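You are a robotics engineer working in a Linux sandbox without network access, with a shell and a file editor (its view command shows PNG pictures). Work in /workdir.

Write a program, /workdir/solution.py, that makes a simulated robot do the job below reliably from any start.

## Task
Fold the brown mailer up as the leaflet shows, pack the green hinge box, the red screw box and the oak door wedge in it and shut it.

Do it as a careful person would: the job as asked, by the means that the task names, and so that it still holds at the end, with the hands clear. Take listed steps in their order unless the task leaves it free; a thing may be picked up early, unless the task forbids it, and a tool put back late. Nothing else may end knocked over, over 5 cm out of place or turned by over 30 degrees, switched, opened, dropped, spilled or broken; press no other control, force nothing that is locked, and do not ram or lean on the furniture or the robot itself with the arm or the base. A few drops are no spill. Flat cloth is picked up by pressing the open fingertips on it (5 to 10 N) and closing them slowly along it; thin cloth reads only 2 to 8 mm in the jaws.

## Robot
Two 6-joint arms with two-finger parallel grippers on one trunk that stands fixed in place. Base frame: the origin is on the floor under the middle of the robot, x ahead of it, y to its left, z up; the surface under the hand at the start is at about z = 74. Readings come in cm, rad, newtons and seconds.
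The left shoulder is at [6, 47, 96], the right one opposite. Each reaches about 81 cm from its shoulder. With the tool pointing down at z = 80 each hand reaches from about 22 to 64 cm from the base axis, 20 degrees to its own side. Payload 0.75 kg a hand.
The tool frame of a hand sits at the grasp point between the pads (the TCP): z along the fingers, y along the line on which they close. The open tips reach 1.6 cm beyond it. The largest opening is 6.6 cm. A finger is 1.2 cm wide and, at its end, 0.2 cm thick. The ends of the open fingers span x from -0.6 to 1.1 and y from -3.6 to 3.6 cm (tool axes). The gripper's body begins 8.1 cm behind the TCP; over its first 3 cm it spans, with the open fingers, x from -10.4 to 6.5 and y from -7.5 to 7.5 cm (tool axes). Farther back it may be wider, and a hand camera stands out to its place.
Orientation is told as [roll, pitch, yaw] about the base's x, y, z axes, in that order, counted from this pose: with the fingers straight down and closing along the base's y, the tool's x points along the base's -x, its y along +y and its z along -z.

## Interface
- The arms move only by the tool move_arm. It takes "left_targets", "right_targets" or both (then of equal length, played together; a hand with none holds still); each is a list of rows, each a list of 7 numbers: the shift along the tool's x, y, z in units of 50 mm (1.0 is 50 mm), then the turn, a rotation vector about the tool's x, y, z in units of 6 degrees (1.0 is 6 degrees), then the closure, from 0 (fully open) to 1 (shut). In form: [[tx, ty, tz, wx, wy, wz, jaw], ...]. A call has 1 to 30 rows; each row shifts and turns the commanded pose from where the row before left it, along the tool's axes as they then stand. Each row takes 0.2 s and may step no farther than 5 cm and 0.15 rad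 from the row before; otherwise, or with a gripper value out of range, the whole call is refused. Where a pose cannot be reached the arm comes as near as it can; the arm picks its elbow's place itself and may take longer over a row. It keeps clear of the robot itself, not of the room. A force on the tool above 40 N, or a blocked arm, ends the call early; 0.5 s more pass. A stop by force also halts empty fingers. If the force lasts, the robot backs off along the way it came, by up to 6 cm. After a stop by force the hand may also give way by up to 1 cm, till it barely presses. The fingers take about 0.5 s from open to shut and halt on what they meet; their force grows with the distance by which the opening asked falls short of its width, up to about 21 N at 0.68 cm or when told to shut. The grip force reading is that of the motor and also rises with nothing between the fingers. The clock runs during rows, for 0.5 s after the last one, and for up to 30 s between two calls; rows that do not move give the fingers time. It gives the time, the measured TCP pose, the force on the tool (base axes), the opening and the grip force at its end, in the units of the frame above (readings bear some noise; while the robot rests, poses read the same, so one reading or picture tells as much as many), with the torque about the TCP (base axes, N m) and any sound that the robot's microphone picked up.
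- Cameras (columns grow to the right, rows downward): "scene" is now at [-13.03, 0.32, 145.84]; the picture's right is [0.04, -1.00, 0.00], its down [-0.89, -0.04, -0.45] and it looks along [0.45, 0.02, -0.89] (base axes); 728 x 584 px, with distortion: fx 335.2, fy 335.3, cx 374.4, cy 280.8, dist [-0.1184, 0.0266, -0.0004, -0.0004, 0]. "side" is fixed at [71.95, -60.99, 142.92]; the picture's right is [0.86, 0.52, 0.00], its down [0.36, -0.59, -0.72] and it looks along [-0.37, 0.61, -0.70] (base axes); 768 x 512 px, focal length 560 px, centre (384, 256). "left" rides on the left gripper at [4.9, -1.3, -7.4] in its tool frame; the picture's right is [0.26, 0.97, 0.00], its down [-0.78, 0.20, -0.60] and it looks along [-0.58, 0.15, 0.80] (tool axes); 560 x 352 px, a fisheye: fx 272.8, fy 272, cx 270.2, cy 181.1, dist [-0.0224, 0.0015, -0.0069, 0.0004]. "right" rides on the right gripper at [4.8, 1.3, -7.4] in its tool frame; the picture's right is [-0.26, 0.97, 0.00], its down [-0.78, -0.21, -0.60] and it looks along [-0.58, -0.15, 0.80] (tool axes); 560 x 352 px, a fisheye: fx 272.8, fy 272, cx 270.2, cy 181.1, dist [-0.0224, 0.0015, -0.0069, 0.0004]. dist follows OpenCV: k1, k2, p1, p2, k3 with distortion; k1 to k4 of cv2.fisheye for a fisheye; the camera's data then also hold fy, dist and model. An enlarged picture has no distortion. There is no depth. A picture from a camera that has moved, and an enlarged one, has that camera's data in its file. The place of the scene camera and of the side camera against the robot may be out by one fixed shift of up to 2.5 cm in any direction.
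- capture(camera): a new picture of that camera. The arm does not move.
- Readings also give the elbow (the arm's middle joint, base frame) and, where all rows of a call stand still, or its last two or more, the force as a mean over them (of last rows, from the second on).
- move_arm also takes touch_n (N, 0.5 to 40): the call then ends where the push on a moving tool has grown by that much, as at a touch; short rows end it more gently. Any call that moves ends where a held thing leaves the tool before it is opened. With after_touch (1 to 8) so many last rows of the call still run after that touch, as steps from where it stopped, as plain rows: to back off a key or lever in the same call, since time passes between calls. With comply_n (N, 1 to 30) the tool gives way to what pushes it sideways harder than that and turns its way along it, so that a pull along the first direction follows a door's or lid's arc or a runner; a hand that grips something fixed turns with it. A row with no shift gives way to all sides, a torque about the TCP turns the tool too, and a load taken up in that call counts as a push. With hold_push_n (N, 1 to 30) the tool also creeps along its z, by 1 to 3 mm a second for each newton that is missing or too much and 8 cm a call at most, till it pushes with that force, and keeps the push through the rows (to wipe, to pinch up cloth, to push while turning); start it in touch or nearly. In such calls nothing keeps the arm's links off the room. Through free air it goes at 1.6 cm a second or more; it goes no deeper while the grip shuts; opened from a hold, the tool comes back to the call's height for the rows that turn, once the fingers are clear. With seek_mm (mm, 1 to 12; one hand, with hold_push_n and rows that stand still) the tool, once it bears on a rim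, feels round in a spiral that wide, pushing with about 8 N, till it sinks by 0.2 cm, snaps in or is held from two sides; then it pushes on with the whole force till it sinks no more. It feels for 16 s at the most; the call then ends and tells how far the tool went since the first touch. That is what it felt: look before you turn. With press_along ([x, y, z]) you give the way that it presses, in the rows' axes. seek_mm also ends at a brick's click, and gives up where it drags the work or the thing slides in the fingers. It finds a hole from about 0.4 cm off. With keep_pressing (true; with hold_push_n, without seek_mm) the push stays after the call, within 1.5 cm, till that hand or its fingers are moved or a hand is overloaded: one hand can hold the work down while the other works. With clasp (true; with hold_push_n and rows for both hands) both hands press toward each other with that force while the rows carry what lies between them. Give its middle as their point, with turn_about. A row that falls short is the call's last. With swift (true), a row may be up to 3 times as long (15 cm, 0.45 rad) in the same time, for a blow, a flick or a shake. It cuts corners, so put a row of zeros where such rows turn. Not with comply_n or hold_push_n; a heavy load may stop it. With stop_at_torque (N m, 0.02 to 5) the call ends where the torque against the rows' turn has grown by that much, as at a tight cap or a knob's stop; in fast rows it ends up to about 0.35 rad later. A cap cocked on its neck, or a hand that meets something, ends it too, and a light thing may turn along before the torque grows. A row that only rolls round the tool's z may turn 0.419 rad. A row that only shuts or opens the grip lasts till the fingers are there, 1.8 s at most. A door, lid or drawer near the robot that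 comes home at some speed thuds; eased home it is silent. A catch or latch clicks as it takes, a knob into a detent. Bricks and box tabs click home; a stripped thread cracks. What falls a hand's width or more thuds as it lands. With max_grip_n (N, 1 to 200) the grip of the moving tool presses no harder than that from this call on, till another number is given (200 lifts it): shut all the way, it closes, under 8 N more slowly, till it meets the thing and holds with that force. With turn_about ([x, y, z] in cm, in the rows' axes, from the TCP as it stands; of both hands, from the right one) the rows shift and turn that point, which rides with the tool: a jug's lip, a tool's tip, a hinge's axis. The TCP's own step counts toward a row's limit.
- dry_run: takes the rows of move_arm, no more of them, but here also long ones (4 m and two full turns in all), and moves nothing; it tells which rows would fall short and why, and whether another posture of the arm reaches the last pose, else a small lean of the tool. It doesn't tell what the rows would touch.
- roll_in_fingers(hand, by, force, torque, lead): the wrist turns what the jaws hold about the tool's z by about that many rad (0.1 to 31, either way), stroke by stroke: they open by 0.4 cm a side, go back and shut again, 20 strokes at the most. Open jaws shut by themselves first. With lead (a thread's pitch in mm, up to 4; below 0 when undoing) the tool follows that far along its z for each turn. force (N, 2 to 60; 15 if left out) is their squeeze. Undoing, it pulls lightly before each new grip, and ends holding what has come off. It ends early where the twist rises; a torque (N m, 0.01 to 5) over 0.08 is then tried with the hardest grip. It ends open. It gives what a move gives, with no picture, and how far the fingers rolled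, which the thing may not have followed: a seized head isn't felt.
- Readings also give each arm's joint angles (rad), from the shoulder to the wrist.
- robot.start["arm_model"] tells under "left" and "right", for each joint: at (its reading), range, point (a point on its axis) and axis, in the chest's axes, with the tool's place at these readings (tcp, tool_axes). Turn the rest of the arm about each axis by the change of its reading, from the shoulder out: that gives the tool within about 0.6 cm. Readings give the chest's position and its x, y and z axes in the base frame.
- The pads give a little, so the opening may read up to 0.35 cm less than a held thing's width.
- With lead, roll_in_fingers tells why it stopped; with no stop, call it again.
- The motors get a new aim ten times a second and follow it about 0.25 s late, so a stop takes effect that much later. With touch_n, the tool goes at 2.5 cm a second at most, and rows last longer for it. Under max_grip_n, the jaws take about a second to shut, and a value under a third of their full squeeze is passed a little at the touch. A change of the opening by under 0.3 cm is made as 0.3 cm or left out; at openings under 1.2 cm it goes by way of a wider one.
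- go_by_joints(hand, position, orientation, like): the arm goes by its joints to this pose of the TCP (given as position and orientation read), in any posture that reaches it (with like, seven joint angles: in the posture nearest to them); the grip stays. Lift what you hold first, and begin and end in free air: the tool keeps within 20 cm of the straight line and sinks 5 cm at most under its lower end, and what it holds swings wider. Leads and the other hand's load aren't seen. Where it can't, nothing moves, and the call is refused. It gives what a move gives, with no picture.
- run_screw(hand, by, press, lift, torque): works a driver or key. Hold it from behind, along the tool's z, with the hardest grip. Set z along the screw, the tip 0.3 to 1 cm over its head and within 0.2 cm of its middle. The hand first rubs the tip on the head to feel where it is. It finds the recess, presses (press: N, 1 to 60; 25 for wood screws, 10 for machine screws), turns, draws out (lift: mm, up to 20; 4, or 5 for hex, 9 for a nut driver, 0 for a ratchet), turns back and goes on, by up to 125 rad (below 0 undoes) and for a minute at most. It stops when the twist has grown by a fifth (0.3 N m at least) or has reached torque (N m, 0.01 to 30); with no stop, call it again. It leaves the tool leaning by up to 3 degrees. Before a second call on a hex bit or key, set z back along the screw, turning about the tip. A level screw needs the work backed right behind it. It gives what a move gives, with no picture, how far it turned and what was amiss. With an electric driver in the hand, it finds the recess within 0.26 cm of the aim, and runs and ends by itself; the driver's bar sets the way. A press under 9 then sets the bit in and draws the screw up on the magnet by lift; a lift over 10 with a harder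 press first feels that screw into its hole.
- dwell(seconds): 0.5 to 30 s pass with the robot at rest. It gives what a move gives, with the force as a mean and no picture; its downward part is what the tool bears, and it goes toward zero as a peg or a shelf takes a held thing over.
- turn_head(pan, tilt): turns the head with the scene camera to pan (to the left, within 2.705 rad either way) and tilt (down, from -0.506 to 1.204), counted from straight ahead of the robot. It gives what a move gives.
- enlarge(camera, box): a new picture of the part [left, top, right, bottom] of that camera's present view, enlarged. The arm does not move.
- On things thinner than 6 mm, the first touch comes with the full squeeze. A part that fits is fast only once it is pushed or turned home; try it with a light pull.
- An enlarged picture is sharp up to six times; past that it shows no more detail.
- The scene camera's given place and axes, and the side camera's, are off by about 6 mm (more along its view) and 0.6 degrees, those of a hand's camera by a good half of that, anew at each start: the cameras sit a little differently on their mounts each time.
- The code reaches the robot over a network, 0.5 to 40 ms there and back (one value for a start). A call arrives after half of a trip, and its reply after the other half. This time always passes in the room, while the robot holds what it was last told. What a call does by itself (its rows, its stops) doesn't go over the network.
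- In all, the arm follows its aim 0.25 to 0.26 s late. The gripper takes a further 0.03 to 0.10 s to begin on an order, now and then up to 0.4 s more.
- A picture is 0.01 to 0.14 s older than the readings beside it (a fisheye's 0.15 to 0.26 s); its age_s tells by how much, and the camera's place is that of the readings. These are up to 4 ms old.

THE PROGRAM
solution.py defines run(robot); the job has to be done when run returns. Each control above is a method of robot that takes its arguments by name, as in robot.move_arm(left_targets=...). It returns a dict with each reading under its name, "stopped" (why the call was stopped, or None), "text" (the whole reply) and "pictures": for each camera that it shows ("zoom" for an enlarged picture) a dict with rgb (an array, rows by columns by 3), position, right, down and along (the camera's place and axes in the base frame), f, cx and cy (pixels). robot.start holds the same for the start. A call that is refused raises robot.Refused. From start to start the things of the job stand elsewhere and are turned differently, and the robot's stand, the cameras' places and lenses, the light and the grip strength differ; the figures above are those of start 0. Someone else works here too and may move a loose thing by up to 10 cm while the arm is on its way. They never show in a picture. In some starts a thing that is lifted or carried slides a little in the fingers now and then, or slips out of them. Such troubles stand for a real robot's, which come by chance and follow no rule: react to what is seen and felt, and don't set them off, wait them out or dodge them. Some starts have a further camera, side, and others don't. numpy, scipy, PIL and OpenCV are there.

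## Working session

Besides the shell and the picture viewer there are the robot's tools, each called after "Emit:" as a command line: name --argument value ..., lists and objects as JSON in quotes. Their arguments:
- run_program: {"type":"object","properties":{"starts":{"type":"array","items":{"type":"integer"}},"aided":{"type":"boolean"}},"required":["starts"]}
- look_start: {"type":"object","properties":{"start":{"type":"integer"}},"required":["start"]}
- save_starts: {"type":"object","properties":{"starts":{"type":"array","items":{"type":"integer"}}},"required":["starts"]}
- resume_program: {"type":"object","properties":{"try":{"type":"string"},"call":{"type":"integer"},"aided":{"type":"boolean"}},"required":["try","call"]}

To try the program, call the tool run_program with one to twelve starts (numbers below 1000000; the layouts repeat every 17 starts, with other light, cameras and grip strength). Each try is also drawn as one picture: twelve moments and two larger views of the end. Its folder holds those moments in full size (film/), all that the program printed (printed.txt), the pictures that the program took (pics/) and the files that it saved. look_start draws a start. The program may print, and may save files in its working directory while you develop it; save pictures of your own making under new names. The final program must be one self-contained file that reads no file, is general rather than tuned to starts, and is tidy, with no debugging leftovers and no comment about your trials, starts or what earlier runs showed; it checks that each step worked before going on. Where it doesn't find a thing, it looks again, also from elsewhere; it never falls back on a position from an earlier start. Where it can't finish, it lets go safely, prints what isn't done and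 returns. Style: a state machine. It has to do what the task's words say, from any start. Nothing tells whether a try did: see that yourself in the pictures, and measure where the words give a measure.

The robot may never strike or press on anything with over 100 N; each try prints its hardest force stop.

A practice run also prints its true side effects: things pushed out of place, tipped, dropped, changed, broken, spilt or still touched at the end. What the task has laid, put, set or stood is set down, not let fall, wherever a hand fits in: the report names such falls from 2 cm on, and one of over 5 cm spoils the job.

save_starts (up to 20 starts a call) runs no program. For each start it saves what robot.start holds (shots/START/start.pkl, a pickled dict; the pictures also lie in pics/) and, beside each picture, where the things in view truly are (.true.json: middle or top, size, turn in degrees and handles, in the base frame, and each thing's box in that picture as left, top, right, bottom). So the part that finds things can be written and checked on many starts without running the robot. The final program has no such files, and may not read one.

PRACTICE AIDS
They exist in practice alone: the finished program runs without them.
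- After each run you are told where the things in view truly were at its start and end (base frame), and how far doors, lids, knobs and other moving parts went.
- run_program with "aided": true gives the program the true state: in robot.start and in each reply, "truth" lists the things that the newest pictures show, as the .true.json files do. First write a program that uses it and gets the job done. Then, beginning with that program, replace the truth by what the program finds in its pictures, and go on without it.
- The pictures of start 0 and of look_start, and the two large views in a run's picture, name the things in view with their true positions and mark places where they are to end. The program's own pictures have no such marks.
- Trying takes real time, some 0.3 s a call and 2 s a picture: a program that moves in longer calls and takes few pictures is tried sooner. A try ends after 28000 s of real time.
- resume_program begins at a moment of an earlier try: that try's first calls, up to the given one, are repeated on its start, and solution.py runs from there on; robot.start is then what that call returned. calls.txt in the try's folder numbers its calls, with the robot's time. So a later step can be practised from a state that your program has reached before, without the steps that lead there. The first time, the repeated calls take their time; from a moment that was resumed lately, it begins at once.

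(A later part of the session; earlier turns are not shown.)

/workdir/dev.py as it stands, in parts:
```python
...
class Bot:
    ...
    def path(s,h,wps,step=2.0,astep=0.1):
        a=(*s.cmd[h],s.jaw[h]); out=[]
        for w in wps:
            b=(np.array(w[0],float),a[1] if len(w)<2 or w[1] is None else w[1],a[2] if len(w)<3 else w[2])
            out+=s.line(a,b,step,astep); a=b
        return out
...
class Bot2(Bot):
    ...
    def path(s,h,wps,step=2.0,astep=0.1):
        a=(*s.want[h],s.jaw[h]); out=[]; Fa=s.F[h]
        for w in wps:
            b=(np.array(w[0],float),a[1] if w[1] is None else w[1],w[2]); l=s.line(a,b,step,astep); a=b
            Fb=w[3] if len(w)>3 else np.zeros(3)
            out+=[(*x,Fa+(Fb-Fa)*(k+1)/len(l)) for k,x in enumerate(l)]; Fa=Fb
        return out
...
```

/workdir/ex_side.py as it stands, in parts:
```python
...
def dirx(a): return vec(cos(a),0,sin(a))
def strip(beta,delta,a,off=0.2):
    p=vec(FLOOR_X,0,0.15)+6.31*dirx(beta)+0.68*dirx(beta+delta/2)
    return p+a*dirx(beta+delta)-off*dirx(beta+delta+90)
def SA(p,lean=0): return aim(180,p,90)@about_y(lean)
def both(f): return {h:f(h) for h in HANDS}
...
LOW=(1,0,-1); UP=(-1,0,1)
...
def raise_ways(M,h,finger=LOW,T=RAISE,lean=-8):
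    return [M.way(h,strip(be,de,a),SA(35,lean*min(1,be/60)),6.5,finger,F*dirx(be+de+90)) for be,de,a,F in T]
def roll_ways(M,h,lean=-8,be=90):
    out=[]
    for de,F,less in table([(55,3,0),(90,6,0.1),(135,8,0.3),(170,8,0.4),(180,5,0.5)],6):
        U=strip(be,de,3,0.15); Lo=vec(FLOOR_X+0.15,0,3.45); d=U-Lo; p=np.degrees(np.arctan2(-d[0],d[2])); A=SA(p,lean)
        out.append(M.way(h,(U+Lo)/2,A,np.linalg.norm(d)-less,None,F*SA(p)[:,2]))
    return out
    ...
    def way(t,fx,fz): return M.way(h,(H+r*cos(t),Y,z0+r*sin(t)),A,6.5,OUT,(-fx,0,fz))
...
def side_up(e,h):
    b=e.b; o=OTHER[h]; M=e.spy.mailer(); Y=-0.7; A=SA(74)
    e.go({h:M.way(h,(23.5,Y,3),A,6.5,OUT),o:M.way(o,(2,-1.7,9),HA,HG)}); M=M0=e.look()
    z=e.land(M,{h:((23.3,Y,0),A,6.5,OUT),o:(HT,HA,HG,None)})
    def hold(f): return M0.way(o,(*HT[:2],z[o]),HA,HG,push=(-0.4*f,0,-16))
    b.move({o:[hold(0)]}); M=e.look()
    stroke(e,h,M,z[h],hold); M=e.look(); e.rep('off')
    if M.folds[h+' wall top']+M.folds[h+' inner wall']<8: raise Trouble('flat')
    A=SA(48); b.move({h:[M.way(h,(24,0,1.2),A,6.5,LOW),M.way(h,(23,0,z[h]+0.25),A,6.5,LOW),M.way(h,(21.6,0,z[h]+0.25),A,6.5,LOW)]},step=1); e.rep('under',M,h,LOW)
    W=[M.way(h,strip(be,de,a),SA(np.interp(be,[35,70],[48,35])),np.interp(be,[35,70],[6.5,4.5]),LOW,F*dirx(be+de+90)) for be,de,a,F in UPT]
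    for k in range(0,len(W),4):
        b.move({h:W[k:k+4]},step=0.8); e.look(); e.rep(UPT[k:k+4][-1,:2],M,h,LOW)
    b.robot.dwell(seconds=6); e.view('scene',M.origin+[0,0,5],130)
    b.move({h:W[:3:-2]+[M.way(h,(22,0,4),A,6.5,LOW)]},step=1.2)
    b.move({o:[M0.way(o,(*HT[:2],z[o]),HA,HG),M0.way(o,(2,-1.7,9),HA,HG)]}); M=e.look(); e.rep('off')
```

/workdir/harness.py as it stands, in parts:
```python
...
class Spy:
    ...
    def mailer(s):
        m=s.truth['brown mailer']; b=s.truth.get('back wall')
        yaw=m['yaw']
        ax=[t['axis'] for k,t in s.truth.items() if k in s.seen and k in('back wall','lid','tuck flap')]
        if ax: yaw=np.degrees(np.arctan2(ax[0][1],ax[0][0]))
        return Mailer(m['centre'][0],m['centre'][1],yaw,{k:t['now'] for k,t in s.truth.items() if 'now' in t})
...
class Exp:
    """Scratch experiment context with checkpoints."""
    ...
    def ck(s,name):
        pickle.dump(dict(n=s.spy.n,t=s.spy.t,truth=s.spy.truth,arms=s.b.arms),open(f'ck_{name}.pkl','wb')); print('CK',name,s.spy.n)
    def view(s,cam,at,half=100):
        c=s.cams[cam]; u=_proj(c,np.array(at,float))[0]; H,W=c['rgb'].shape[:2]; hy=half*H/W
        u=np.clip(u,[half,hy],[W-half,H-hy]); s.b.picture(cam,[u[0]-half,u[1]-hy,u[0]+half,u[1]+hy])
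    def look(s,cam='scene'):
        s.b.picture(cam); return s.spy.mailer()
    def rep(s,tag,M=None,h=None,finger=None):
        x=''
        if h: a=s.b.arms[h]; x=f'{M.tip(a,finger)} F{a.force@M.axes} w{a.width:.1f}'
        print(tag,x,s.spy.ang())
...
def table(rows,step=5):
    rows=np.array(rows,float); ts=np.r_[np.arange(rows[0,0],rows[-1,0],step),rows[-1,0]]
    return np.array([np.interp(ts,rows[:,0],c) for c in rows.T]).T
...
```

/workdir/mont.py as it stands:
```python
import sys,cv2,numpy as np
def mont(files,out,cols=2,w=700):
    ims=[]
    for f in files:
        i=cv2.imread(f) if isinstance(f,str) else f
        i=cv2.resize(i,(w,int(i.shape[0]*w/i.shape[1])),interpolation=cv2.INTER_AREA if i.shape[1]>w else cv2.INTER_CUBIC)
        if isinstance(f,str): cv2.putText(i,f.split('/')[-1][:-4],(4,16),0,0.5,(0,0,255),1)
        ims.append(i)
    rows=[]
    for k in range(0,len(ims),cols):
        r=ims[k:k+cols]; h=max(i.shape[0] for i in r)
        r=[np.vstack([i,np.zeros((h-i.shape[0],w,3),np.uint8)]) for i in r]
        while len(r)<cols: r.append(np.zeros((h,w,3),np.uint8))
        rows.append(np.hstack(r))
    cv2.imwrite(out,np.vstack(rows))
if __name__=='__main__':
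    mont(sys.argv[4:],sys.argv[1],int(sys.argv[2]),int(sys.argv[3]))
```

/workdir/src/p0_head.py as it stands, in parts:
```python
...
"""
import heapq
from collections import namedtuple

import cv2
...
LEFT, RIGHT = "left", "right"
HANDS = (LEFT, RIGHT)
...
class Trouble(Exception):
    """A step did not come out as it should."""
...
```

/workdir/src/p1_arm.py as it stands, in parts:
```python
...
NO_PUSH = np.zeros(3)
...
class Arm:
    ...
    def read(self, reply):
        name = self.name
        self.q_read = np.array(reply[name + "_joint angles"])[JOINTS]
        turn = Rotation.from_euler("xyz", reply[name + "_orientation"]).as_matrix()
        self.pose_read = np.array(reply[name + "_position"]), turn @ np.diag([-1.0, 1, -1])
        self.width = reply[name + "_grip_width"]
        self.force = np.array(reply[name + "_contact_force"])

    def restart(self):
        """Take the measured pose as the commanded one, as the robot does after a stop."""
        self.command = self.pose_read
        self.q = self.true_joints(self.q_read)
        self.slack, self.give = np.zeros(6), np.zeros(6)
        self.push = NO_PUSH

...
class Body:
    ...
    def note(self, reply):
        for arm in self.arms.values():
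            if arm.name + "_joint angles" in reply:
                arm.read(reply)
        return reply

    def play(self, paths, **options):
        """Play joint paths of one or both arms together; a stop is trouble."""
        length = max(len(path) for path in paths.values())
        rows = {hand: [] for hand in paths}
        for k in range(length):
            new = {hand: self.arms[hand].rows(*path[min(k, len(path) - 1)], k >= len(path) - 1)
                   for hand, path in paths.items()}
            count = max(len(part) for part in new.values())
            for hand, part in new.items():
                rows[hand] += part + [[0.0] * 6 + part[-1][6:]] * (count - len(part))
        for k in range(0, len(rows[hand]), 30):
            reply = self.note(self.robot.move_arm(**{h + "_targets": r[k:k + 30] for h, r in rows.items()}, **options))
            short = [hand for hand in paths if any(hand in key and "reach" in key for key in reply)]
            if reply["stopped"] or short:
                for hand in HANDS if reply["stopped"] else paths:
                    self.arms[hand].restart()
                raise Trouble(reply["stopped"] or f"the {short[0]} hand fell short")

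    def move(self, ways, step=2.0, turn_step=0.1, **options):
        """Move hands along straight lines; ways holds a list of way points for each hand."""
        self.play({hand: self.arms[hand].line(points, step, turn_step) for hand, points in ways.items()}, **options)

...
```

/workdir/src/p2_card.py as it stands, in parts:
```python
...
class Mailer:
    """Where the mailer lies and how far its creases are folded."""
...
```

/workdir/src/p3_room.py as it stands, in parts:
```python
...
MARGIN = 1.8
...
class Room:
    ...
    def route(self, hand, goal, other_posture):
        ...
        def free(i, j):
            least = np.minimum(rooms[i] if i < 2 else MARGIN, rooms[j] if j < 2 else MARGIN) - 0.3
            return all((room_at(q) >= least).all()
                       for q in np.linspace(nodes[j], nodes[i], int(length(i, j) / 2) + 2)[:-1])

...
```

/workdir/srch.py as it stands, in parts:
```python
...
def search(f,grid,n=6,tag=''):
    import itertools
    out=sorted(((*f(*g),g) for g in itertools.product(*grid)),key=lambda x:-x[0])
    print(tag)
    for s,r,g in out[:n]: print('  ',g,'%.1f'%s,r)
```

Emit:
resume_program --try "034_start6" --call 169 --aided true

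```text
start 6: the program crashed; ended at 327 s after 28 calls; force stops 0; side effects: hp mailer lid is still touched; hp mailer right inner is still touched; picture: runs/039_start6/film.png
truly, at the start (base frame, cm): brown mailer middle [32.4, -5.9, 74.1], turned -98.0 degrees; green hinge box middle [24.9, 40.8, 74.9], turned -17.0 degrees; brown mailer inside top [32.8, -5.9, 74.3], turned -98.0 degrees; red screw box middle [28.6, -34.8, 74.9], turned -167.0 degrees; oak door wedge middle [42.0, -30.8, 74.9], turned 155.0 degrees; brown mailer right back ear middle [39.4, -18.7, 74.1], turned to 0.0 degrees (shut 90.0, open 0.0); brown mailer right lid wing middle [48.3, -18.9, 74.1], turned to 0.0 degrees (shut 90.0, open 0.0); brown mailer right wall top middle [30.2, -22.0, 74.1], turned to 0.0 degrees (shut 90.0, open 0.0); brown mailer left outer wall middle [34.1, 6.7, 74.1], turned to -0.0 degrees (shut 90.0, open 0.0); brown mailer right inner wall middle [29.7, -25.4, 74.1], turned to 0.0 degrees (shut 90.0, open 0.0); brown mailer left wall top middle [34.6, 10.2, 74.1], turned to 0.0 degrees (shut 90.0, open 0.0); brown mailer right outer wall middle [30.7, -18.5, 74.1], turned to -0.0 degrees (shut 90.0, open 0.0); brown mailer left inner wall middle [35.0, 13.6, 74.1], turned to 0.0 degrees (shut 90.0, open 0.0); brown mailer left back ear middle [42.6, 4.6, 74.1], turned to 0.0 degrees (shut 90.0, open 0.0); brown mailer left front ear middle [25.4, 6.9, 74.1], turned to -0.0 degrees (shut 90.0, open 0.0); brown mailer back wall middle [41.1, -7.1, 74.1], turned to -0.0 degrees (shut 90.0, open 0.0)
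truly, at the end (base frame, cm): brown mailer middle [33.2, 8.4, 75.5], turned -61.0 degrees; green hinge box middle [24.9, 40.8, 74.9], turned -17.0 degrees; brown mailer inside top [33.6, 8.6, 75.7], turned -61.0 degrees; red screw box middle [28.6, -34.8, 74.9], turned -167.0 degrees; oak door wedge middle [42.0, -30.8, 74.9], turned 155.0 degrees; brown mailer right inner wall middle [40.1, -4.0, 85.4], turned to 15.0 degrees (shut 90.0, open 0.0); brown mailer lid middle [46.7, 16.5, 81.5], turned to -11.8 degrees (shut 90.0, open 0.0); brown mailer back wall middle [40.3, 12.5, 77.3], turned to 37.3 degrees (shut 90.0, open 0.0); brown mailer right wall top middle [39.6, -3.0, 82.2], turned to -0.3 degrees (shut 90.0, open 0.0); brown mailer left lid wing middle [41.3, 25.8, 80.9], turned to 15.7 degrees (shut 90.0, open 0.0); brown mailer left back ear middle [34.3, 20.1, 78.2], turned to 85.7 degrees (shut 90.0, open 0.0); brown mailer right outer wall middle [38.7, -1.4, 79.3], turned to 51.8 degrees (shut 90.0, open 0.0); brown mailer right front ear middle [34.5, -1.1, 79.8], turned to 87.0 degrees (shut 90.0, open 0.0); brown mailer tuck flap middle [53.1, 20.5, 85.0], turned to -1.2 degrees (shut 90.0, open 0.0); brown mailer right back ear middle [43.2, 3.9, 80.3], turned to 90.3 degrees (shut 90.0, open 0.0); brown mailer right lid wing middle [51.9, 7.1, 82.7], turned to 0.1 degrees (shut 90.0, open 0.0)
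truly, parts that move: brown mailer right back ear turns from 90 (shut) to 0 (open) degrees: 0 at the start, 0 to 90.5 on the way, 90.3 at the end; brown mailer right lid wing turns from 90 (shut) to 0 (open) degrees: 0 at the start, 0 to 0.1 on the way, 0.1 at the end; brown mailer right wall top turns from 90 (shut) to 0 (open) degrees: 0 at the start, -0.3 to 13.8 on the way, -0.3 at the end; brown mailer left outer wall turns from 90 (shut) to 0 (open) degrees: -0 at the start, -0 to 0.4 on the way, 0.3 at the end; brown mailer right inner wall turns from 90 (shut) to 0 (open) degrees: 0 at the start, 0 to 38.6 on the way, 15 at the end; brown mailer left wall top turns from 90 (shut) to 0 (open) degrees: 0 at the start, 0 to 0.2 on the way, 0.2 at the end; brown mailer right outer wall turns from 90 (shut) to 0 (open) degrees: -0 at the start, -0.1 to 78.1 on the way, 51.8 at the end; brown mailer left inner wall turns from 90 (shut) to 0 (open) degrees: 0 at the start, 0 to 0.1 on the way, 0.1 at the end
lid~-10 rBE=90 rFE=87 rI=39 rT=10 |[40.6, 1.1, 74.1] -94 t0
off  B=79 F=84 TK~-4 lBE=86 lFE=89 lW~16 lid~-10 rBE=90 rFE=87 rI=18 |[40.6, 1.2, 74.1] -94 t0
under [21.46  0.4   0.42] F[ 2.14 -3.26  2.7 ] w6.5 B=79 F=84 TK~-4 lBE=86 lFE=89 lW~16 lid~-10 rBE=90 rFE=87 rI=18 |[40.6, 1.2, 74.1] -94 t0
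[15. 45.] [18.07  0.47  5.08] F[ 2.49  0.18 -4.2 ] w6.6 B=79 F=84 TK~-4 lBE=86 lFE=89 lW~16 lid~-10 rBE=90 rFE=87 rI=33 rO=15 rT=10 |[40.6, 1.2, 74.1] -94 t0
[35. 50.] [15.53  0.46  7.63] F[ 2.36  0.67 -1.8 ] w6.6 B=79 F=84 TK~-4 lBE=86 lFE=89 lW~16 lid~-10 rBE=90 rFE=87 rI=33 rO=36 rT=10 |[40.6, 1.2, 74.1] -94 t0
[55.   52.86] [12.49  0.2   9.06] F[ 2.39 -2.64  1.9 ] w5.4 B=79 F=84 TK~-4 lBE=86 lFE=89 lW~16 lid~-10 rBE=90 rFE=87 rI=28 rO=60 rT=8 |[40.6, 1.2, 74.1] -94 t0
[70. 55.] [10.04  0.23  9.29] F[ 3.18 -2.48  3.2 ] w4.5 B=79 F=84 TK~-4 lBE=86 lFE=89 lW~16 lid~-10 rBE=90 rFE=87 rI=26 rO=77 rT=6 |[40.6, 1.2, 74.1] -94 t0
off  B=79 F=84 TK~-4 lBE=86 lFE=89 lW=16 lid=-10 rBE=90 rFE=87 rI=17 rO=38 |[40.6, 1.2, 74.1] -94 t0
   * 197 stopped in row 14 (right hand): the held thing left the tool; the commanded pose is now th
Traceback (most recent call last):
  File "solution.py", line 5, in run
    side_up(e,R); side_up(e,L); e.park(); e.look(); e.view('scene',M.origin+[0,0,5],130); e.rep('done'); e.ck('sides')
                  ~~~~~~~^^^^^
  File "/workdir/ex_side.py", line 68, in side_up
    e.go({h:M.way(h,(23.5,Y,3),A,6.5,OUT),o:M.way(o,(2,-1.7,9),HA,HG)}); M=M0=e.look()
    ~~~~^^^^^^^^^^^^^^^^^^^^^^^^^^^^^^^^^^^^^^^^^^^^^^^^^^^^^^^^^^^^^^^
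  File "/workdir/harness.py", line 169, in _go
    room=Room(s.b); room.mailer=s.spy.mailer(); room.leaflet_x=FOOT[0]; room.travel(goals)
                                                                        ~~~~~~~~~~~^^^^^^^
  File "/workdir/src/p3_room.py", line 124, in travel
    self.body.play({hand: paths[hand] for hand in turn})
    ~~~~~~~~~~~~~~^^^^^^^^^^^^^^^^^^^^^^^^^^^^^^^^^^^^^^
  File "/workdir/harness.py", line 164, in _checked
    return _play(s,paths,**kw)
  File "/workdir/src/p1_arm.py", line 174, in play
    raise Trouble(reply["stopped"] or f"the {short[0]} hand fell short")
S.Trouble: stopped in row 14 (right hand): the held thing left the tool; the commanded pose is now the measured one
```

```bash
cd /workdir && python3 - <<'E'
s=open('src/p3_room.py').read()
s=s.replace("least = np.minimum(rooms[i] if i < 2 else MARGIN, rooms[j] if j < 2 else MARGIN) - 0.3","least = np.minimum(rooms[i] if i < 2 else MARGIN, rooms[j] if j < 2 else MARGIN)\n            least = least - np.clip(least / 4, 0.02, 0.3)")
open('src/p3_room.py','w').write(s)
s=open('ex_side.py').read()
s=s.replace("[M.way(h,(22,0,4),A,6.5,LOW)]","[M.way(h,(22,0,4),A,6.5,LOW),M.way(h,(26,0,5),A,6.5,LOW)]")
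open('ex_side.py','w').write(s)
E
cat > solution.py <<'E'
import sys; sys.path.insert(0,'/workdir')
from ex_side import *
def run(robot):
    e=Exp(robot,(34,'ears')); b=e.b; L,R=LEFT,RIGHT; M=e.spy.mailer()
    side_up(e,R); side_up(e,L); M=e.look()
    e.go(both(lambda h:M.way(h,(21,0,8),SA(35),5,UP))); M=e.look(); e.view('scene',M.origin+[0,0,5],130); e.rep('done'); e.ck('sides')
    T=table([(38,18,3,0),(60,35,3,2),(90,55,3,3)],6)
    W=both(lambda h:raise_ways(M,h,UP,T))
    for k in range(0,len(T),5):
        b.move({h:W[h][k:k+5] for h in HANDS},step=0.8); e.look(); e.rep(T[k:k+5][-1,:2],M,R,UP)
    e.view('scene',M.origin+[0,0,5],130); e.ck('up')
    W=both(lambda h:roll_ways(M,h))
    for k in range(0,len(W[R]),4):
        b.move({h:W[h][k:k+4] for h in HANDS},step=0.8,turn_step=0.06); e.view('scene',M.origin+[0,0,5],100); e.rep(k,M,R,UP)
E
```

```text
(no output)
```

Emit:
resume_program --try "034_start6" --call 169 --aided true

```text
start 6: the program crashed; ended at 386 s after 70 calls; force stops 0; side effects: hp mailer right side is still touched; hp mailer right inner is still touched; hp mailer left side is still touched; hp mailer left inner is still touched; picture: runs/040_start6/film.png
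truly, at the start (base frame, cm): brown mailer middle [32.4, -5.9, 74.1], turned -98.0 degrees; green hinge box middle [24.9, 40.8, 74.9], turned -17.0 degrees; brown mailer inside top [32.8, -5.9, 74.3], turned -98.0 degrees; red screw box middle [28.6, -34.8, 74.9], turned -167.0 degrees; oak door wedge middle [42.0, -30.8, 74.9], turned 155.0 degrees; brown mailer right back ear middle [39.4, -18.7, 74.1], turned to 0.0 degrees (shut 90.0, open 0.0); brown mailer right lid wing middle [48.3, -18.9, 74.1], turned to 0.0 degrees (shut 90.0, open 0.0); brown mailer right wall top middle [30.2, -22.0, 74.1], turned to 0.0 degrees (shut 90.0, open 0.0); brown mailer left outer wall middle [34.1, 6.7, 74.1], turned to -0.0 degrees (shut 90.0, open 0.0); brown mailer right inner wall middle [29.7, -25.4, 74.1], turned to 0.0 degrees (shut 90.0, open 0.0); brown mailer left wall top middle [34.6, 10.2, 74.1], turned to 0.0 degrees (shut 90.0, open 0.0); brown mailer right outer wall middle [30.7, -18.5, 74.1], turned to -0.0 degrees (shut 90.0, open 0.0); brown mailer left inner wall middle [35.0, 13.6, 74.1], turned to 0.0 degrees (shut 90.0, open 0.0); brown mailer left back ear middle [42.6, 4.6, 74.1], turned to 0.0 degrees (shut 90.0, open 0.0); brown mailer left front ear middle [25.4, 6.9, 74.1], turned to -0.0 degrees (shut 90.0, open 0.0); brown mailer back wall middle [41.1, -7.1, 74.1], turned to -0.0 degrees (shut 90.0, open 0.0)
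truly, at the end (base frame, cm): brown mailer middle [40.9, 0.9, 74.1], turned -95.0 degrees; green hinge box middle [24.9, 40.8, 74.9], turned -17.0 degrees; brown mailer inside top [41.3, 0.9, 74.3], turned -95.0 degrees; red screw box middle [28.6, -34.8, 74.9], turned -167.0 degrees; oak door wedge middle [42.0, -30.8, 74.9], turned 155.0 degrees; brown mailer left wall top middle [41.7, 10.3, 80.7], turned to 56.2 degrees (shut 90.0, open 0.0); brown mailer right inner wall middle [40.3, -6.5, 78.3], turned to 88.3 degrees (shut 90.0, open 0.0); brown mailer right outer wall middle [40.2, -8.7, 77.3], turned to 88.4 degrees (shut 90.0, open 0.0); brown mailer left inner wall middle [41.5, 8.3, 78.3], turned to 89.6 degrees (shut 90.0, open 0.0); brown mailer right wall top middle [40.2, -8.5, 80.6], turned to 57.8 degrees (shut 90.0, open 0.0); brown mailer left outer wall middle [41.7, 10.6, 77.3], turned to 88.4 degrees (shut 90.0, open 0.0); brown mailer right front ear middle [36.7, -8.1, 77.4], turned to 89.2 degrees (shut 90.0, open 0.0); brown mailer left front ear middle [38.2, 10.4, 77.4], turned to 89.3 degrees (shut 90.0, open 0.0); brown mailer left back ear middle [45.5, 9.9, 77.6], turned to 89.1 degrees (shut 90.0, open 0.0); brown mailer right back ear middle [44.0, -8.6, 77.6], turned to 89.1 degrees (shut 90.0, open 0.0); brown mailer front wall middle [34.9, 1.4, 77.3], turned to 83.2 degrees (shut 90.0, open 0.0)
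truly, parts that move: brown mailer right back ear turns from 90 (shut) to 0 (open) degrees: 0 at the start, 0 to 98 on the way, 89.1 at the end; brown mailer right lid wing turns from 90 (shut) to 0 (open) degrees: 0 at the start, 0 to 0.1 on the way, 0.1 at the end; brown mailer right wall top turns from 90 (shut) to 0 (open) degrees: 0 at the start, -0.3 to 61.8 on the way, 57.8 at the end; brown mailer left outer wall turns from 90 (shut) to 0 (open) degrees: -0 at the start, -0.1 to 91.7 on the way, 88.4 at the end; brown mailer right inner wall turns from 90 (shut) to 0 (open) degrees: 0 at the start, 0 to 88.3 on the way, 88.3 at the end; brown mailer left wall top turns from 90 (shut) to 0 (open) degrees: 0 at the start, -0.4 to 63.5 on the way, 56.2 at the end; brown mailer right outer wall turns from 90 (shut) to 0 (open) degrees: -0 at the start, -0.1 to 91.9 on the way, 88.4 at the end; brown mailer left inner wall turns from 90 (shut) to 0 (open) degrees: 0 at the start, -0.1 to 89.7 on the way, 89.6 at the end
0 rBE=90 rFE=87 rI~14 rO=36 |[40.9, 1.2, 74.1] -96 t0
[70. 55.] [ 9.8  -0.38  9.37] F[-2.07 -4.43  1.9 ] w4.5 B=78 F=84 TK~-4 lBE=86 lFE=89 lI=26 lO=77 lT=7 lW=16 lid~-10 rBE=90 rFE=87 rI~14 rO=36 |[40.9, 1.2, 74.1] -96 t0
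off  B=78 F=84 TK~-4 lBE~86 lFE=89 lI=16 lO~34 lW~16 lid=-10 rBE=90 rFE=87 rI~14 rO=36 |[40.9, 1.1, 74.1] -96 t0
done  B~78 F~84 TK~-4 lBE=86 lFE=89 lI=16 lO=34 lW=16 lid~-10 rBE=90 rFE=87 rI=14 rO=36 |[40.9, 1.1, 74.1] -96 t0
CK sides 227
[62.   36.33] [12.12  0.43  9.88] F[ 2.05  0.61 -3.4 ] w6.5 B~78 F~84 TK~-4 lBE=86 lFE=89 lI=18 lO=69 lT=2 lW=16 lid~-10 rBE=90 rFE=87 rI=16 rO=70 rT=2 |[40.8, 1.0, 74.1] -95 t0
[90. 55.] [7.   0.4  8.78] F[ 5.05 -3.2   4.1 ] w6.5 B~78 F~84 TK~-4 lBE=97 lFE=105 lI=36 lO=92 lT=14 lW=16 lid~-10 rBE=97 rFE=106 rI=34 rO=92 rT=16 |[41.0, 1.0, 74.1] -95 t0
CK up 232
0 [6.17 0.32 8.21] F[ 2.92 -0.   -1.5 ] w5.6 B~78 F~84 TK~-4 lBE=97 lFE=106 lI=42 lO=92 lT=26 lW=16 lid~-10 rBE=98 rFE=106 rI=37 rO=92 rT=30 |[40.9, 1.0, 74.1] -95 t0
4 [5.87 0.33 6.85] F[ 3.69  0.28 -0.2 ] w4.8 B~78 F~84 TK~-4 lBE=96 lFE=104 lI=43 lO=92 lT=49 lW=16 lid~-10 rBE=98 rFE=108 rI=39 rO=92 rT=52 |[41.0, 0.9, 74.1] -95 t0
8 [6.37 0.14 5.02] F[3.28 1.34 7.  ] w3.5 B~78 F=83 TK~-4 lBE=99 lFE=102 lI=57 lO=92 lT=64 lW~16 lid~-10 rBE=97 rFE=96 rI=66 rO=91 rT=62 |[41.0, 1.1, 74.1] -95 t0
   * 239 stopped in row 3 (left hand): the held thing left the tool; the commanded pose is now the 
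Traceback (most recent call last):
  File "solution.py", line 14, in run
    b.move({h:W[h][k:k+4] for h in HANDS},step=0.8,turn_step=0.06); e.view('scene',M.origin+[0,0,5],100); e.rep(k,M,R,UP)
    ~~~~~~^^^^^^^^^^^^^^^^^^^^^^^^^^^^^^^^^^^^^^^^^^^^^^^^^^^^^^^^
  File "/workdir/src/p1_arm.py", line 178, in move
    self.play({hand: self.arms[hand].line(points, step, turn_step) for hand, points in ways.items()}, **options)
    ~~~~~~~~~^^^^^^^^^^^^^^^^^^^^^^^^^^^^^^^^^^^^^^^^^^^^^^^^^^^^^^^^^^^^^^^^^^^^^^^^^^^^^^^^^^^^^^^^^^^^^^^^^^^
  File "/workdir/harness.py", line 164, in _checked
    return _play(s,paths,**kw)
  File "/workdir/src/p1_arm.py", line 174, in play
    raise Trouble(reply["stopped"] or f"the {short[0]} hand fell short")
S.Trouble: stopped in row 3 (left hand): the held thing left the tool; the commanded pose is now the measured one
```

```bash
cd /workdir && head -24 runs/040_start6/printed.txt | cut -c1-170; python3 mont.py v/a.png 3 500 $(ls runs/040_start6/pics/*zoom.png | tail -6)
```

```text
  land right (23.3, -0.7, 0) err 0.02 d 0.5 F [-4.1 -4.3 10.5]
  land left (2, -1.7, 0.3) err 0.20 d 0.5 F [-6.7  6.4 12. ]
edge [22.1  -0.42 -0.03] F[10.62 -1.35  2.9 ] w6.6 B=79 F=84 TK~-4 lBE=86 lFE=89 lW~16 lid~-10 rBE=90 rFE=87 |[40.6, 1.2, 74.1] -94 t0
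49.0 [20.39 -0.5   4.33] F[10.42 -1.26  2.6 ] w6.6 B=79 F=84 TK~-4 lBE=86 lFE=89 lW~16 lid~-10 rBE=90 rFE=87 rI=34 rT=11 |[40.6, 1.2, 74.1] -94 t0
off  B=79 F=84 TK~-4 lBE=86 lFE=89 lW~16 lid~-10 rBE=90 rFE=87 rI=16 |[40.6, 1.2, 74.1] -94 t0
under [21.39  0.42  0.46] F[ 1.89 -2.67  1.7 ] w6.5 B=79 F=84 TK~-4 lBE=86 lFE=89 lW~16 lid~-10 rBE=90 rFE=87 rI=16 |[40.6, 1.2, 74.1] -94 t0
[15. 45.] [18.08  0.51  5.21] F[ 2.74  0.9  -3.2 ] w6.6 B=79 F=84 TK~-4 lBE=86 lFE=89 lW~16 lid~-10 rBE=90 rFE=87 rI=27 rO=18 rT=9 |[40.6, 1.2, 74.1] -94 t0
[35. 50.] [15.44  0.52  7.66] F[ 1.36  0.6  -3.4 ] w6.6 B=79 F=84 TK~-4 lBE=86 lFE=89 lW~16 lid~-10 rBE=90 rFE=87 rI=26 rO=40 rT=9 |[40.6, 1.2, 74.1] -94 t0
[55.   52.86] [12.4   0.24  9.04] F[ 3.5  -2.76  1.9 ] w5.4 B=79 F=84 TK~-4 lBE=86 lFE=89 lW~16 lid~-10 rBE=90 rFE=87 rI=24 rO=62 rT=7 |[40.6, 1.2, 74.1] -94 t0
[70. 55.] [10.01  0.19  9.23] F[ 4.12 -3.02  2.2 ] w4.5 B=79 F=84 TK~-4 lBE=86 lFE=89 lW~16 lid~-10 rBE=90 rFE=87 rI=22 rO=78 rT=6 |[40.6, 1.2, 74.1] -94 t0
off  B=79 F=84 TK~-4 lBE=86 lFE=89 lW=16 lid=-10 rBE~90 rFE=87 rI=14 rO=36 |[40.6, 1.2, 74.1] -94 t0
  land left (23.3, -0.7, 0) err 0.04 d 0.5 F [-6.8  5.9 16.3]
  land right (2, -1.7, 0.3) err 0.14 d 0.5 F [-7.1 -9.6 13.5]
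edge [22.4  -1.01  0.09] F[-13.47  -6.24   2.6 ] w6.6 B=78 F=84 TK~-4 lBE=86 lFE=89 lW~16 lid~-10 rBE=90 rFE=87 rI~14 rO=36 |[40.9, 1.3, 74.1] -95 t0
49.0 [20.67 -1.01  4.51] F[-12.87  -4.79   7.2 ] w6.6 B=78 F=84 TK~-4 lBE=86 lFE=89 lI=39 lT=7 lW~16 lid~-10 rBE=90 rFE=87 rI~14 rO=36 |[40.9, 1.3, 74.1] -95 t0
off  B=78 F=84 TK~-4 lBE=86 lFE=89 lI=18 lW~16 lid~-10 rBE=90 rFE=87 rI~14 rO=36 |[40.9, 1.2, 74.1] -96 t0
under [21.25 -0.07  0.46] F[-0.87 -3.4   2.1 ] w6.5 B=78 F=84 TK~-4 lBE=86 lFE=89 lI=18 lW~16 lid~-10 rBE=90 rFE=87 rI~14 rO=36 |[40.9, 1.2, 74.1] -96 t0
[15. 45.] [17.8  -0.08  5.21] F[-2.87 -0.49 -3.3 ] w6.5 B=78 F=84 TK~-4 lBE=86 lFE=89 lI=33 lO=16 lT=10 lW=16 lid~-10 rBE=90 rFE=87 rI~14 rO=36 |[40.9, 1.2, 74.1] -96 t0
[35. 50.] [15.3  -0.04  7.72] F[-2.16 -0.52 -2.1 ] w6.5 B=78 F=84 TK~-4 lBE=86 lFE=89 lI=34 lO=37 lT=10 lW=16 lid~-10 rBE=90 rFE=87 rI~14 rO=36 |[40.9, 1.2, 74.1] -96 t0
[55.   52.86] [12.2  -0.19  9.11] F[-1.95 -3.61  1.7 ] w5.4 B=78 F=84 TK~-4 lBE=86 lFE=89 lI=28 lO=61 lT=8 lW=16 lid~-10 rBE=90 rFE=87 rI~14 rO=36 |[40.9, 1.2, 74.1] -96 
[70. 55.] [ 9.8  -0.38  9.37] F[-2.07 -4.43  1.9 ] w4.5 B=78 F=84 TK~-4 lBE=86 lFE=89 lI=26 lO=77 lT=7 lW=16 lid~-10 rBE=90 rFE=87 rI~14 rO=36 |[40.9, 1.2, 74.1] -96 t0
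off  B=78 F=84 TK~-4 lBE~86 lFE=89 lI=16 lO~34 lW~16 lid=-10 rBE=90 rFE=87 rI~14 rO=36 |[40.9, 1.1, 74.1] -96 t0
done  B~78 F~84 TK~-4 lBE=86 lFE=89 lI=16 lO=34 lW=16 lid~-10 rBE=90 rFE=87 rI=14 rO=36 |[40.9, 1.1, 74.1] -96 t0
CK sides 227
```

View /workdir/v/a.png

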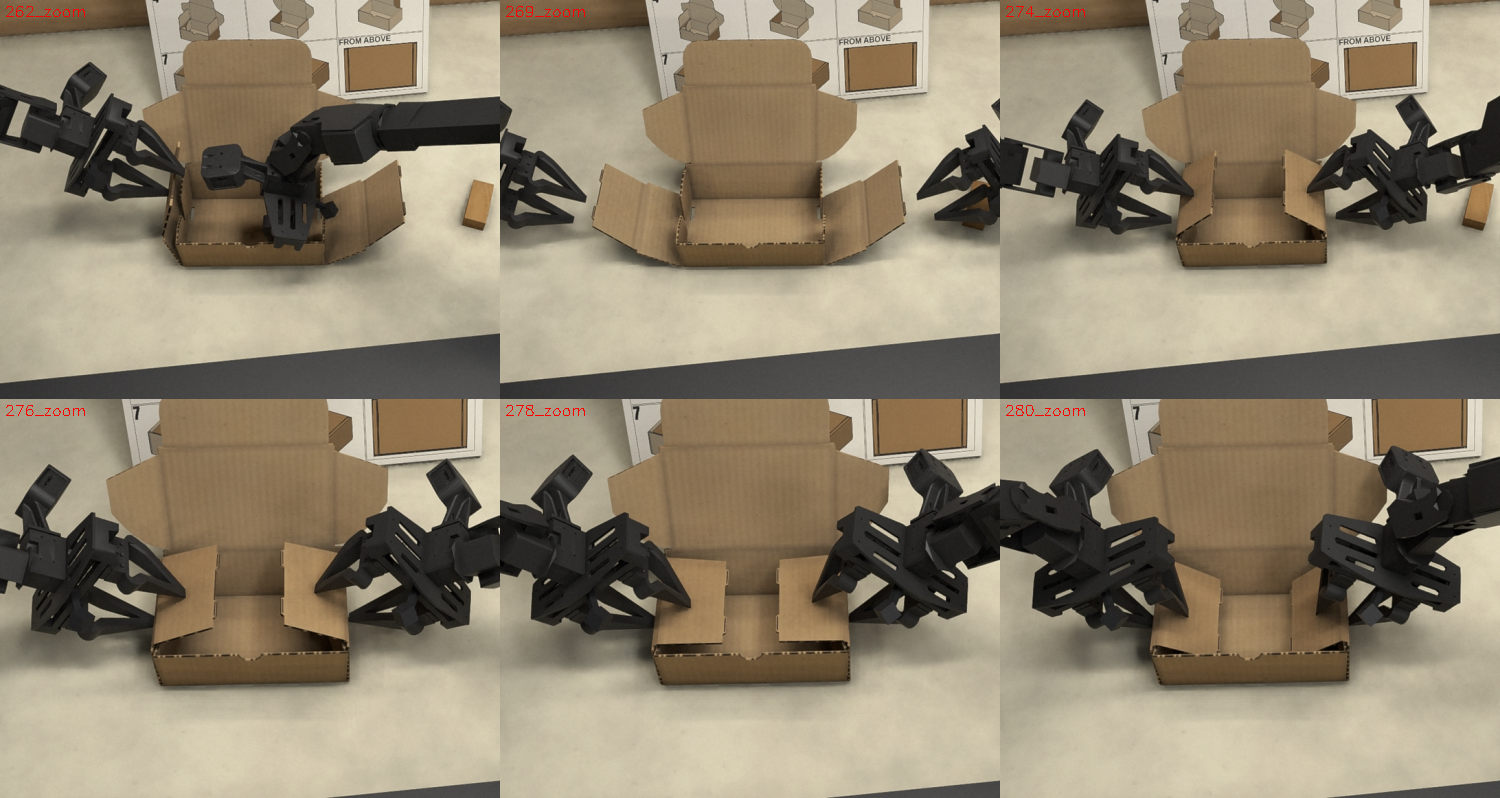

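```bash
cd /workdir && python3 - <<'E'
s=open('src/p1_arm.py').read()
a=s.index('    def play(self'); b=s.index('    def move(self')
s=s[:a]+'''    def play(self, paths, carrying=False, **options):
        """Play joint paths of one or both arms together; a stop is trouble.

        Card slides off a finger as it folds, which ends a call too; then the rest is played.
        """
        length = max(len(path) for path in paths.values())
        rows, steps = {hand: [] for hand in paths}, []
        for k in range(length):
            new = {hand: self.arms[hand].rows(*path[min(k, len(path) - 1)], k >= len(path) - 1)
                   for hand, path in paths.items()}
            count = max(len(part) for part in new.values())
            steps += [k] * count
            for hand, part in new.items():
                rows[hand] += part + [[0.0] * 6 + part[-1][6:]] * (count - len(part))
        for k in range(0, len(steps), 30):
            reply = self.note(self.robot.move_arm(**{h + "_targets": r[k:k + 30] for h, r in rows.items()}, **options))
            stop = reply["stopped"]
            short = [hand for hand in paths if any(hand in key and "reach" in key for key in reply)]
            if not stop and not short:
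                continue
            rest = {hand: [(arm.q, arm.gap, arm.push)] for hand, arm in self.arms.items()}
            for hand in HANDS if stop else paths:
                self.arms[hand].restart()
            if carrying or "left the tool" not in (stop or ""):
                raise Trouble(stop or f"the {short[0]} hand fell short")
            row = re.search(r"row (\\d+)", stop)
            done = steps[min(k + (int(row[1]) if row else 30), len(steps) - 1)]
            return self.play(rest | {hand: path[min(done, len(path) - 1):] for hand, path in paths.items()}, **options)

'''+s[b:]
open('src/p1_arm.py','w').write(s)
s=open('src/p0_head.py').read().replace('import heapq\n','import heapq\nimport re\n')
open('src/p0_head.py','w').write(s)
E
cat > solution.py <<'E'
import sys; sys.path.insert(0,'/workdir')
from ex_side import *
def run(robot):
    e=Exp(robot,(40,'up')); b=e.b; L,R=LEFT,RIGHT; M=Mailer(40.9,1.1,-95.5)
    W=both(lambda h:roll_ways(M,h))
    for a,c in ((0,12),(12,16),(16,19),(19,22)):
        b.move({h:W[h][a:c] for h in HANDS},step=0.8,turn_step=0.06); e.view('scene',M.origin+[0,0,5],100); e.rep(c,M,R,UP)
    b.move({h:[W[h][-1]._replace(gap=0)]*3 for h in HANDS}); e.view('scene',M.origin+[0,0,5],100); e.rep('squeeze',M,R,UP)
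    b.robot.dwell(seconds=8); e.rep('dwelt',M,R,UP); e.ck('squeezed')
    b.move({h:[W[h][-1]._replace(gap=3,push=NO_PUSH)]*3 for h in HANDS}); e.view('scene',M.origin+[0,0,5],100); e.rep('open',M,R,UP)
    b.robot.dwell(seconds=3); e.rep('dwelt',M,R,UP)
E
```

```text
(no output)
```

Emit:
resume_program --try "040_start6" --call 232 --aided true

```text
start 6: the program ran to its end; ended at 403 s after 15 calls; force stops 0; side effects: hp mailer right inner is still touched; hp mailer left inner is still touched; picture: runs/041_start6/film.png
truly, at the start (base frame, cm): brown mailer middle [32.4, -5.9, 74.1], turned -98.0 degrees; green hinge box middle [24.9, 40.8, 74.9], turned -17.0 degrees; brown mailer inside top [32.8, -5.9, 74.3], turned -98.0 degrees; red screw box middle [28.6, -34.8, 74.9], turned -167.0 degrees; oak door wedge middle [42.0, -30.8, 74.9], turned 155.0 degrees; brown mailer right back ear middle [39.4, -18.7, 74.1], turned to 0.0 degrees (shut 90.0, open 0.0); brown mailer right lid wing middle [48.3, -18.9, 74.1], turned to 0.0 degrees (shut 90.0, open 0.0); brown mailer right wall top middle [30.2, -22.0, 74.1], turned to 0.0 degrees (shut 90.0, open 0.0); brown mailer left outer wall middle [34.1, 6.7, 74.1], turned to -0.0 degrees (shut 90.0, open 0.0); brown mailer right inner wall middle [29.7, -25.4, 74.1], turned to 0.0 degrees (shut 90.0, open 0.0); brown mailer left wall top middle [34.6, 10.2, 74.1], turned to 0.0 degrees (shut 90.0, open 0.0); brown mailer right outer wall middle [30.7, -18.5, 74.1], turned to -0.0 degrees (shut 90.0, open 0.0); brown mailer left inner wall middle [35.0, 13.6, 74.1], turned to 0.0 degrees (shut 90.0, open 0.0); brown mailer left back ear middle [42.6, 4.6, 74.1], turned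 to 0.0 degrees (shut 90.0, open 0.0); brown mailer left front ear middle [25.4, 6.9, 74.1], turned to -0.0 degrees (shut 90.0, open 0.0); brown mailer back wall middle [41.1, -7.1, 74.1], turned to -0.0 degrees (shut 90.0, open 0.0)
truly, at the end (base frame, cm): brown mailer middle [40.8, 0.8, 74.5], turned -96.0 degrees; green hinge box middle [24.9, 40.8, 74.9], turned -17.0 degrees; brown mailer inside top [41.2, 0.8, 74.6], turned -96.0 degrees; red screw box middle [28.6, -34.8, 74.9], turned -167.0 degrees; oak door wedge middle [42.0, -30.8, 74.9], turned 155.0 degrees; brown mailer right inner wall middle [40.2, -7.1, 78.4], turned to 109.1 degrees (shut 90.0, open 0.0); brown mailer left inner wall middle [41.9, 8.9, 78.3], turned to 112.5 degrees (shut 90.0, open 0.0); brown mailer left outer wall middle [42.0, 10.3, 77.6], turned to 89.5 degrees (shut 90.0, open 0.0); brown mailer right outer wall middle [40.0, -8.8, 77.6], turned to 89.1 degrees (shut 90.0, open 0.0); brown mailer right wall top middle [40.3, -8.6, 81.0], turned to 48.9 degrees (shut 90.0, open 0.0); brown mailer left wall top middle [42.1, 10.1, 81.0], turned to 49.8 degrees (shut 90.0, open 0.0); brown mailer left front ear middle [38.5, 10.4, 77.9], turned to 89.4 degrees (shut 90.0, open 0.0); brown mailer right front ear middle [36.6, -8.1, 77.9], turned to 89.4 degrees (shut 90.0, open 0.0); brown mailer right back ear middle [43.7, -8.8, 77.6], turned to 89.3 degrees (shut 90.0, open 0.0); brown mailer left back ear middle [45.6, 9.6, 77.6], turned to 89.4 degrees (shut 90.0, open 0.0); brown mailer front wall middle [35.0, 1.4, 77.9], turned to 83.6 degrees (shut 90.0, open 0.0)
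truly, parts that move: brown mailer right back ear turns from 90 (shut) to 0 (open) degrees: 0 at the start, 0 to 97.8 on the way, 89.3 at the end; brown mailer right lid wing turns from 90 (shut) to 0 (open) degrees: 0 at the start, 0 to 0.1 on the way, 0.1 at the end; brown mailer right wall top turns from 90 (shut) to 0 (open) degrees: 0 at the start, -0.3 to 63.3 on the way, 48.9 at the end; brown mailer left outer wall turns from 90 (shut) to 0 (open) degrees: -0 at the start, -0.1 to 91.7 on the way, 89.5 at the end; brown mailer right inner wall turns from 90 (shut) to 0 (open) degrees: 0 at the start, 0 to 122 on the way, 109.1 at the end; brown mailer left wall top turns from 90 (shut) to 0 (open) degrees: 0 at the start, -0.4 to 62.8 on the way, 49.8 at the end; brown mailer right outer wall turns from 90 (shut) to 0 (open) degrees: -0 at the start, -0.1 to 91.8 on the way, 89.1 at the end; brown mailer left inner wall turns from 90 (shut) to 0 (open) degrees: 0 at the start, -0.1 to 121.9 on the way, 112.5 at the end
12 [6.25 0.15 5.17] F[ 6.26 -1.41  5.2 ] w3.7 B~78 F~84 TK~-4 lBE=98 lFE=100 lI=57 lO=91 lT=63 lW=16 lid~-10 rBE=98 rFE=100 rI=60 rO=91 rT=63 |[40.9, 1.1, 74.2] -95 t0
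   * 235 stopped in row 4 (right hand): the held thing left the tool; the commanded pose is now the
16 [ 7.47 -0.85  3.36] F[-2.07  2.71  3.2 ] w2.5 B~78 F=84 TK~-4 lBE=89 lFE=89 lI=105 lO=89 lT=52 lW~16 lid~-10 rBE=89 rFE=89 rI=103 rO=89 rT=53 |[40.5, 0.9, 74.1] -96 t0
19 [ 8.07 -0.8   2.98] F[ 4.15 -4.52  5.1 ] w1.7 B~78 F=84 TK~-4 lBE=89 lFE=89 lI=113 lO=90 lT=54 lW~16 lid~-10 rBE=89 rFE=89 rI=112 rO=90 rT=54 |[40.5, 0.8, 74.1] -96 t0
22 [ 8.87 -0.65  2.83] F[ 2.76 -3.65  0.9 ] w0.8 B~78 F=84 TK~-4 lBE=90 lFE=90 lI=122 lO=90 lT=57 lW~16 lid~-10 rBE=90 rFE=90 rI=122 rO=90 rT=57 |[40.7, 0.8, 74.2] -96 t0
squeeze [ 8.87 -0.65  2.83] F[ 1.86 -1.53  1.3 ] w0.8 B~78 F=84 TK~-4 lBE=90 lFE=90 lI=122 lO=90 lT=58 lW~16 lid~-10 rBE=90 rFE=90 rI=122 rO=90 rT=57 |[40.7, 0.8, 74.2] -96 t0
dwelt [ 8.87 -0.65  2.83] F[ 1.86 -1.53  1.3 ] w0.8 B~78 F=84 TK~-4 lBE=90 lFE=90 lI=120 lO=90 lT=59 lW~16 lid~-10 rBE=90 rFE=90 rI=120 rO=90 rT=59 |[40.7, 0.8, 74.2] -96 t0
CK squeezed 244
open [ 7.46 -0.35  3.32] F[-2.48 -0.34 -3.2 ] w3.0 B~78 F=84 TK~-4 lBE=89 lFE=89 lI=112 lO=90 lT=50 lW~16 lid~-10 rBE=89 rFE=89 rI=109 rO=89 rT=50 |[40.8, 0.8, 74.4] -96 t3
dwelt [ 7.46 -0.35  3.32] F[-2.48 -0.34 -3.2 ] w3.0 B~78 F=84 TK~-4 lBE=89 lFE=89 lI=112 lO=90 lT=50 lW~16 lid~-10 rBE=89 rFE=89 rI=109 rO=89 rT=49 |[40.8, 0.8, 74.5] -96 t3
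```

```bash
cd /workdir
cat >> ex_side.py <<'E'
ROLL=table([ # step, beta, delta, a, free, fx, fz, less
 (0,34,15,1.5,3,0,0,0),(4,60,22,1.5,3,2,-0.5,0),(8,88,40,1.5,2,4,-3,0),(11,88,65,1.4,1.2,2,-6,0),(14,86,95,1.4,0.8,0,-8,0),(18,86,130,1.5,0.4,0,-9,0.1),(21,87,155,1.8,0,0,-9,0.3),(24,90,180,2.6,0,0,-9,0.4)],1)
def roll2(M,h,lean=-8):
    out=[]
    for k,be,de,a,free,fx,fz,less in ROLL:
        U=strip(be,de,a,0.15); Lo=vec(FLOOR_X,0,0.15)+(6.31-a)*dirx(be)-(0.15+free)*dirx(be+90); d=U-Lo; p=np.degrees(np.arctan2(-d[0],d[2]))
        p=max(p,35); g=np.linalg.norm(d)
        out.append(M.way(h,U+less/2*vec(sin(p),0,-cos(p)),SA(p,lean*min(1,k/8)),g-less,UP,(-fx,0,fz)))
    return out
E
cat > solution.py <<'E'
import sys; sys.path.insert(0,'/workdir')
from ex_side import *
def run(robot):
    e=Exp(robot,(40,'sides')); b=e.b; L,R=LEFT,RIGHT; M=Mailer(40.9,1.1,-95.7)
    W=both(lambda h:roll2(M,h))
    for a,c in ((0,9),(9,12),(12,15),(15,19),(19,22),(22,25)):
        b.move({h:W[h][a:c] for h in HANDS},step=0.8,turn_step=0.06); e.look(); e.rep(ROLL[c-1,1:3],M,R,UP)
        if c==15: b.robot.dwell(seconds=4); e.rep('dwelt'); e.view('scene',M.origin+[0,0,5],70)
    b.move({h:[W[h][-1]._replace(gap=0)]*3 for h in HANDS}); e.view('scene',M.origin+[0,0,5],70); e.rep('squeeze',M,R,UP)
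    b.robot.dwell(seconds=4); e.rep('dwelt',M,R,UP); e.ck('squeezed')
    b.move({h:[W[h][-1]._replace(gap=3,push=NO_PUSH)]*3 for h in HANDS}); e.view('scene',M.origin+[0,0,5],70); e.rep('open',M,R,UP)
E
```

```text
(no output)
```

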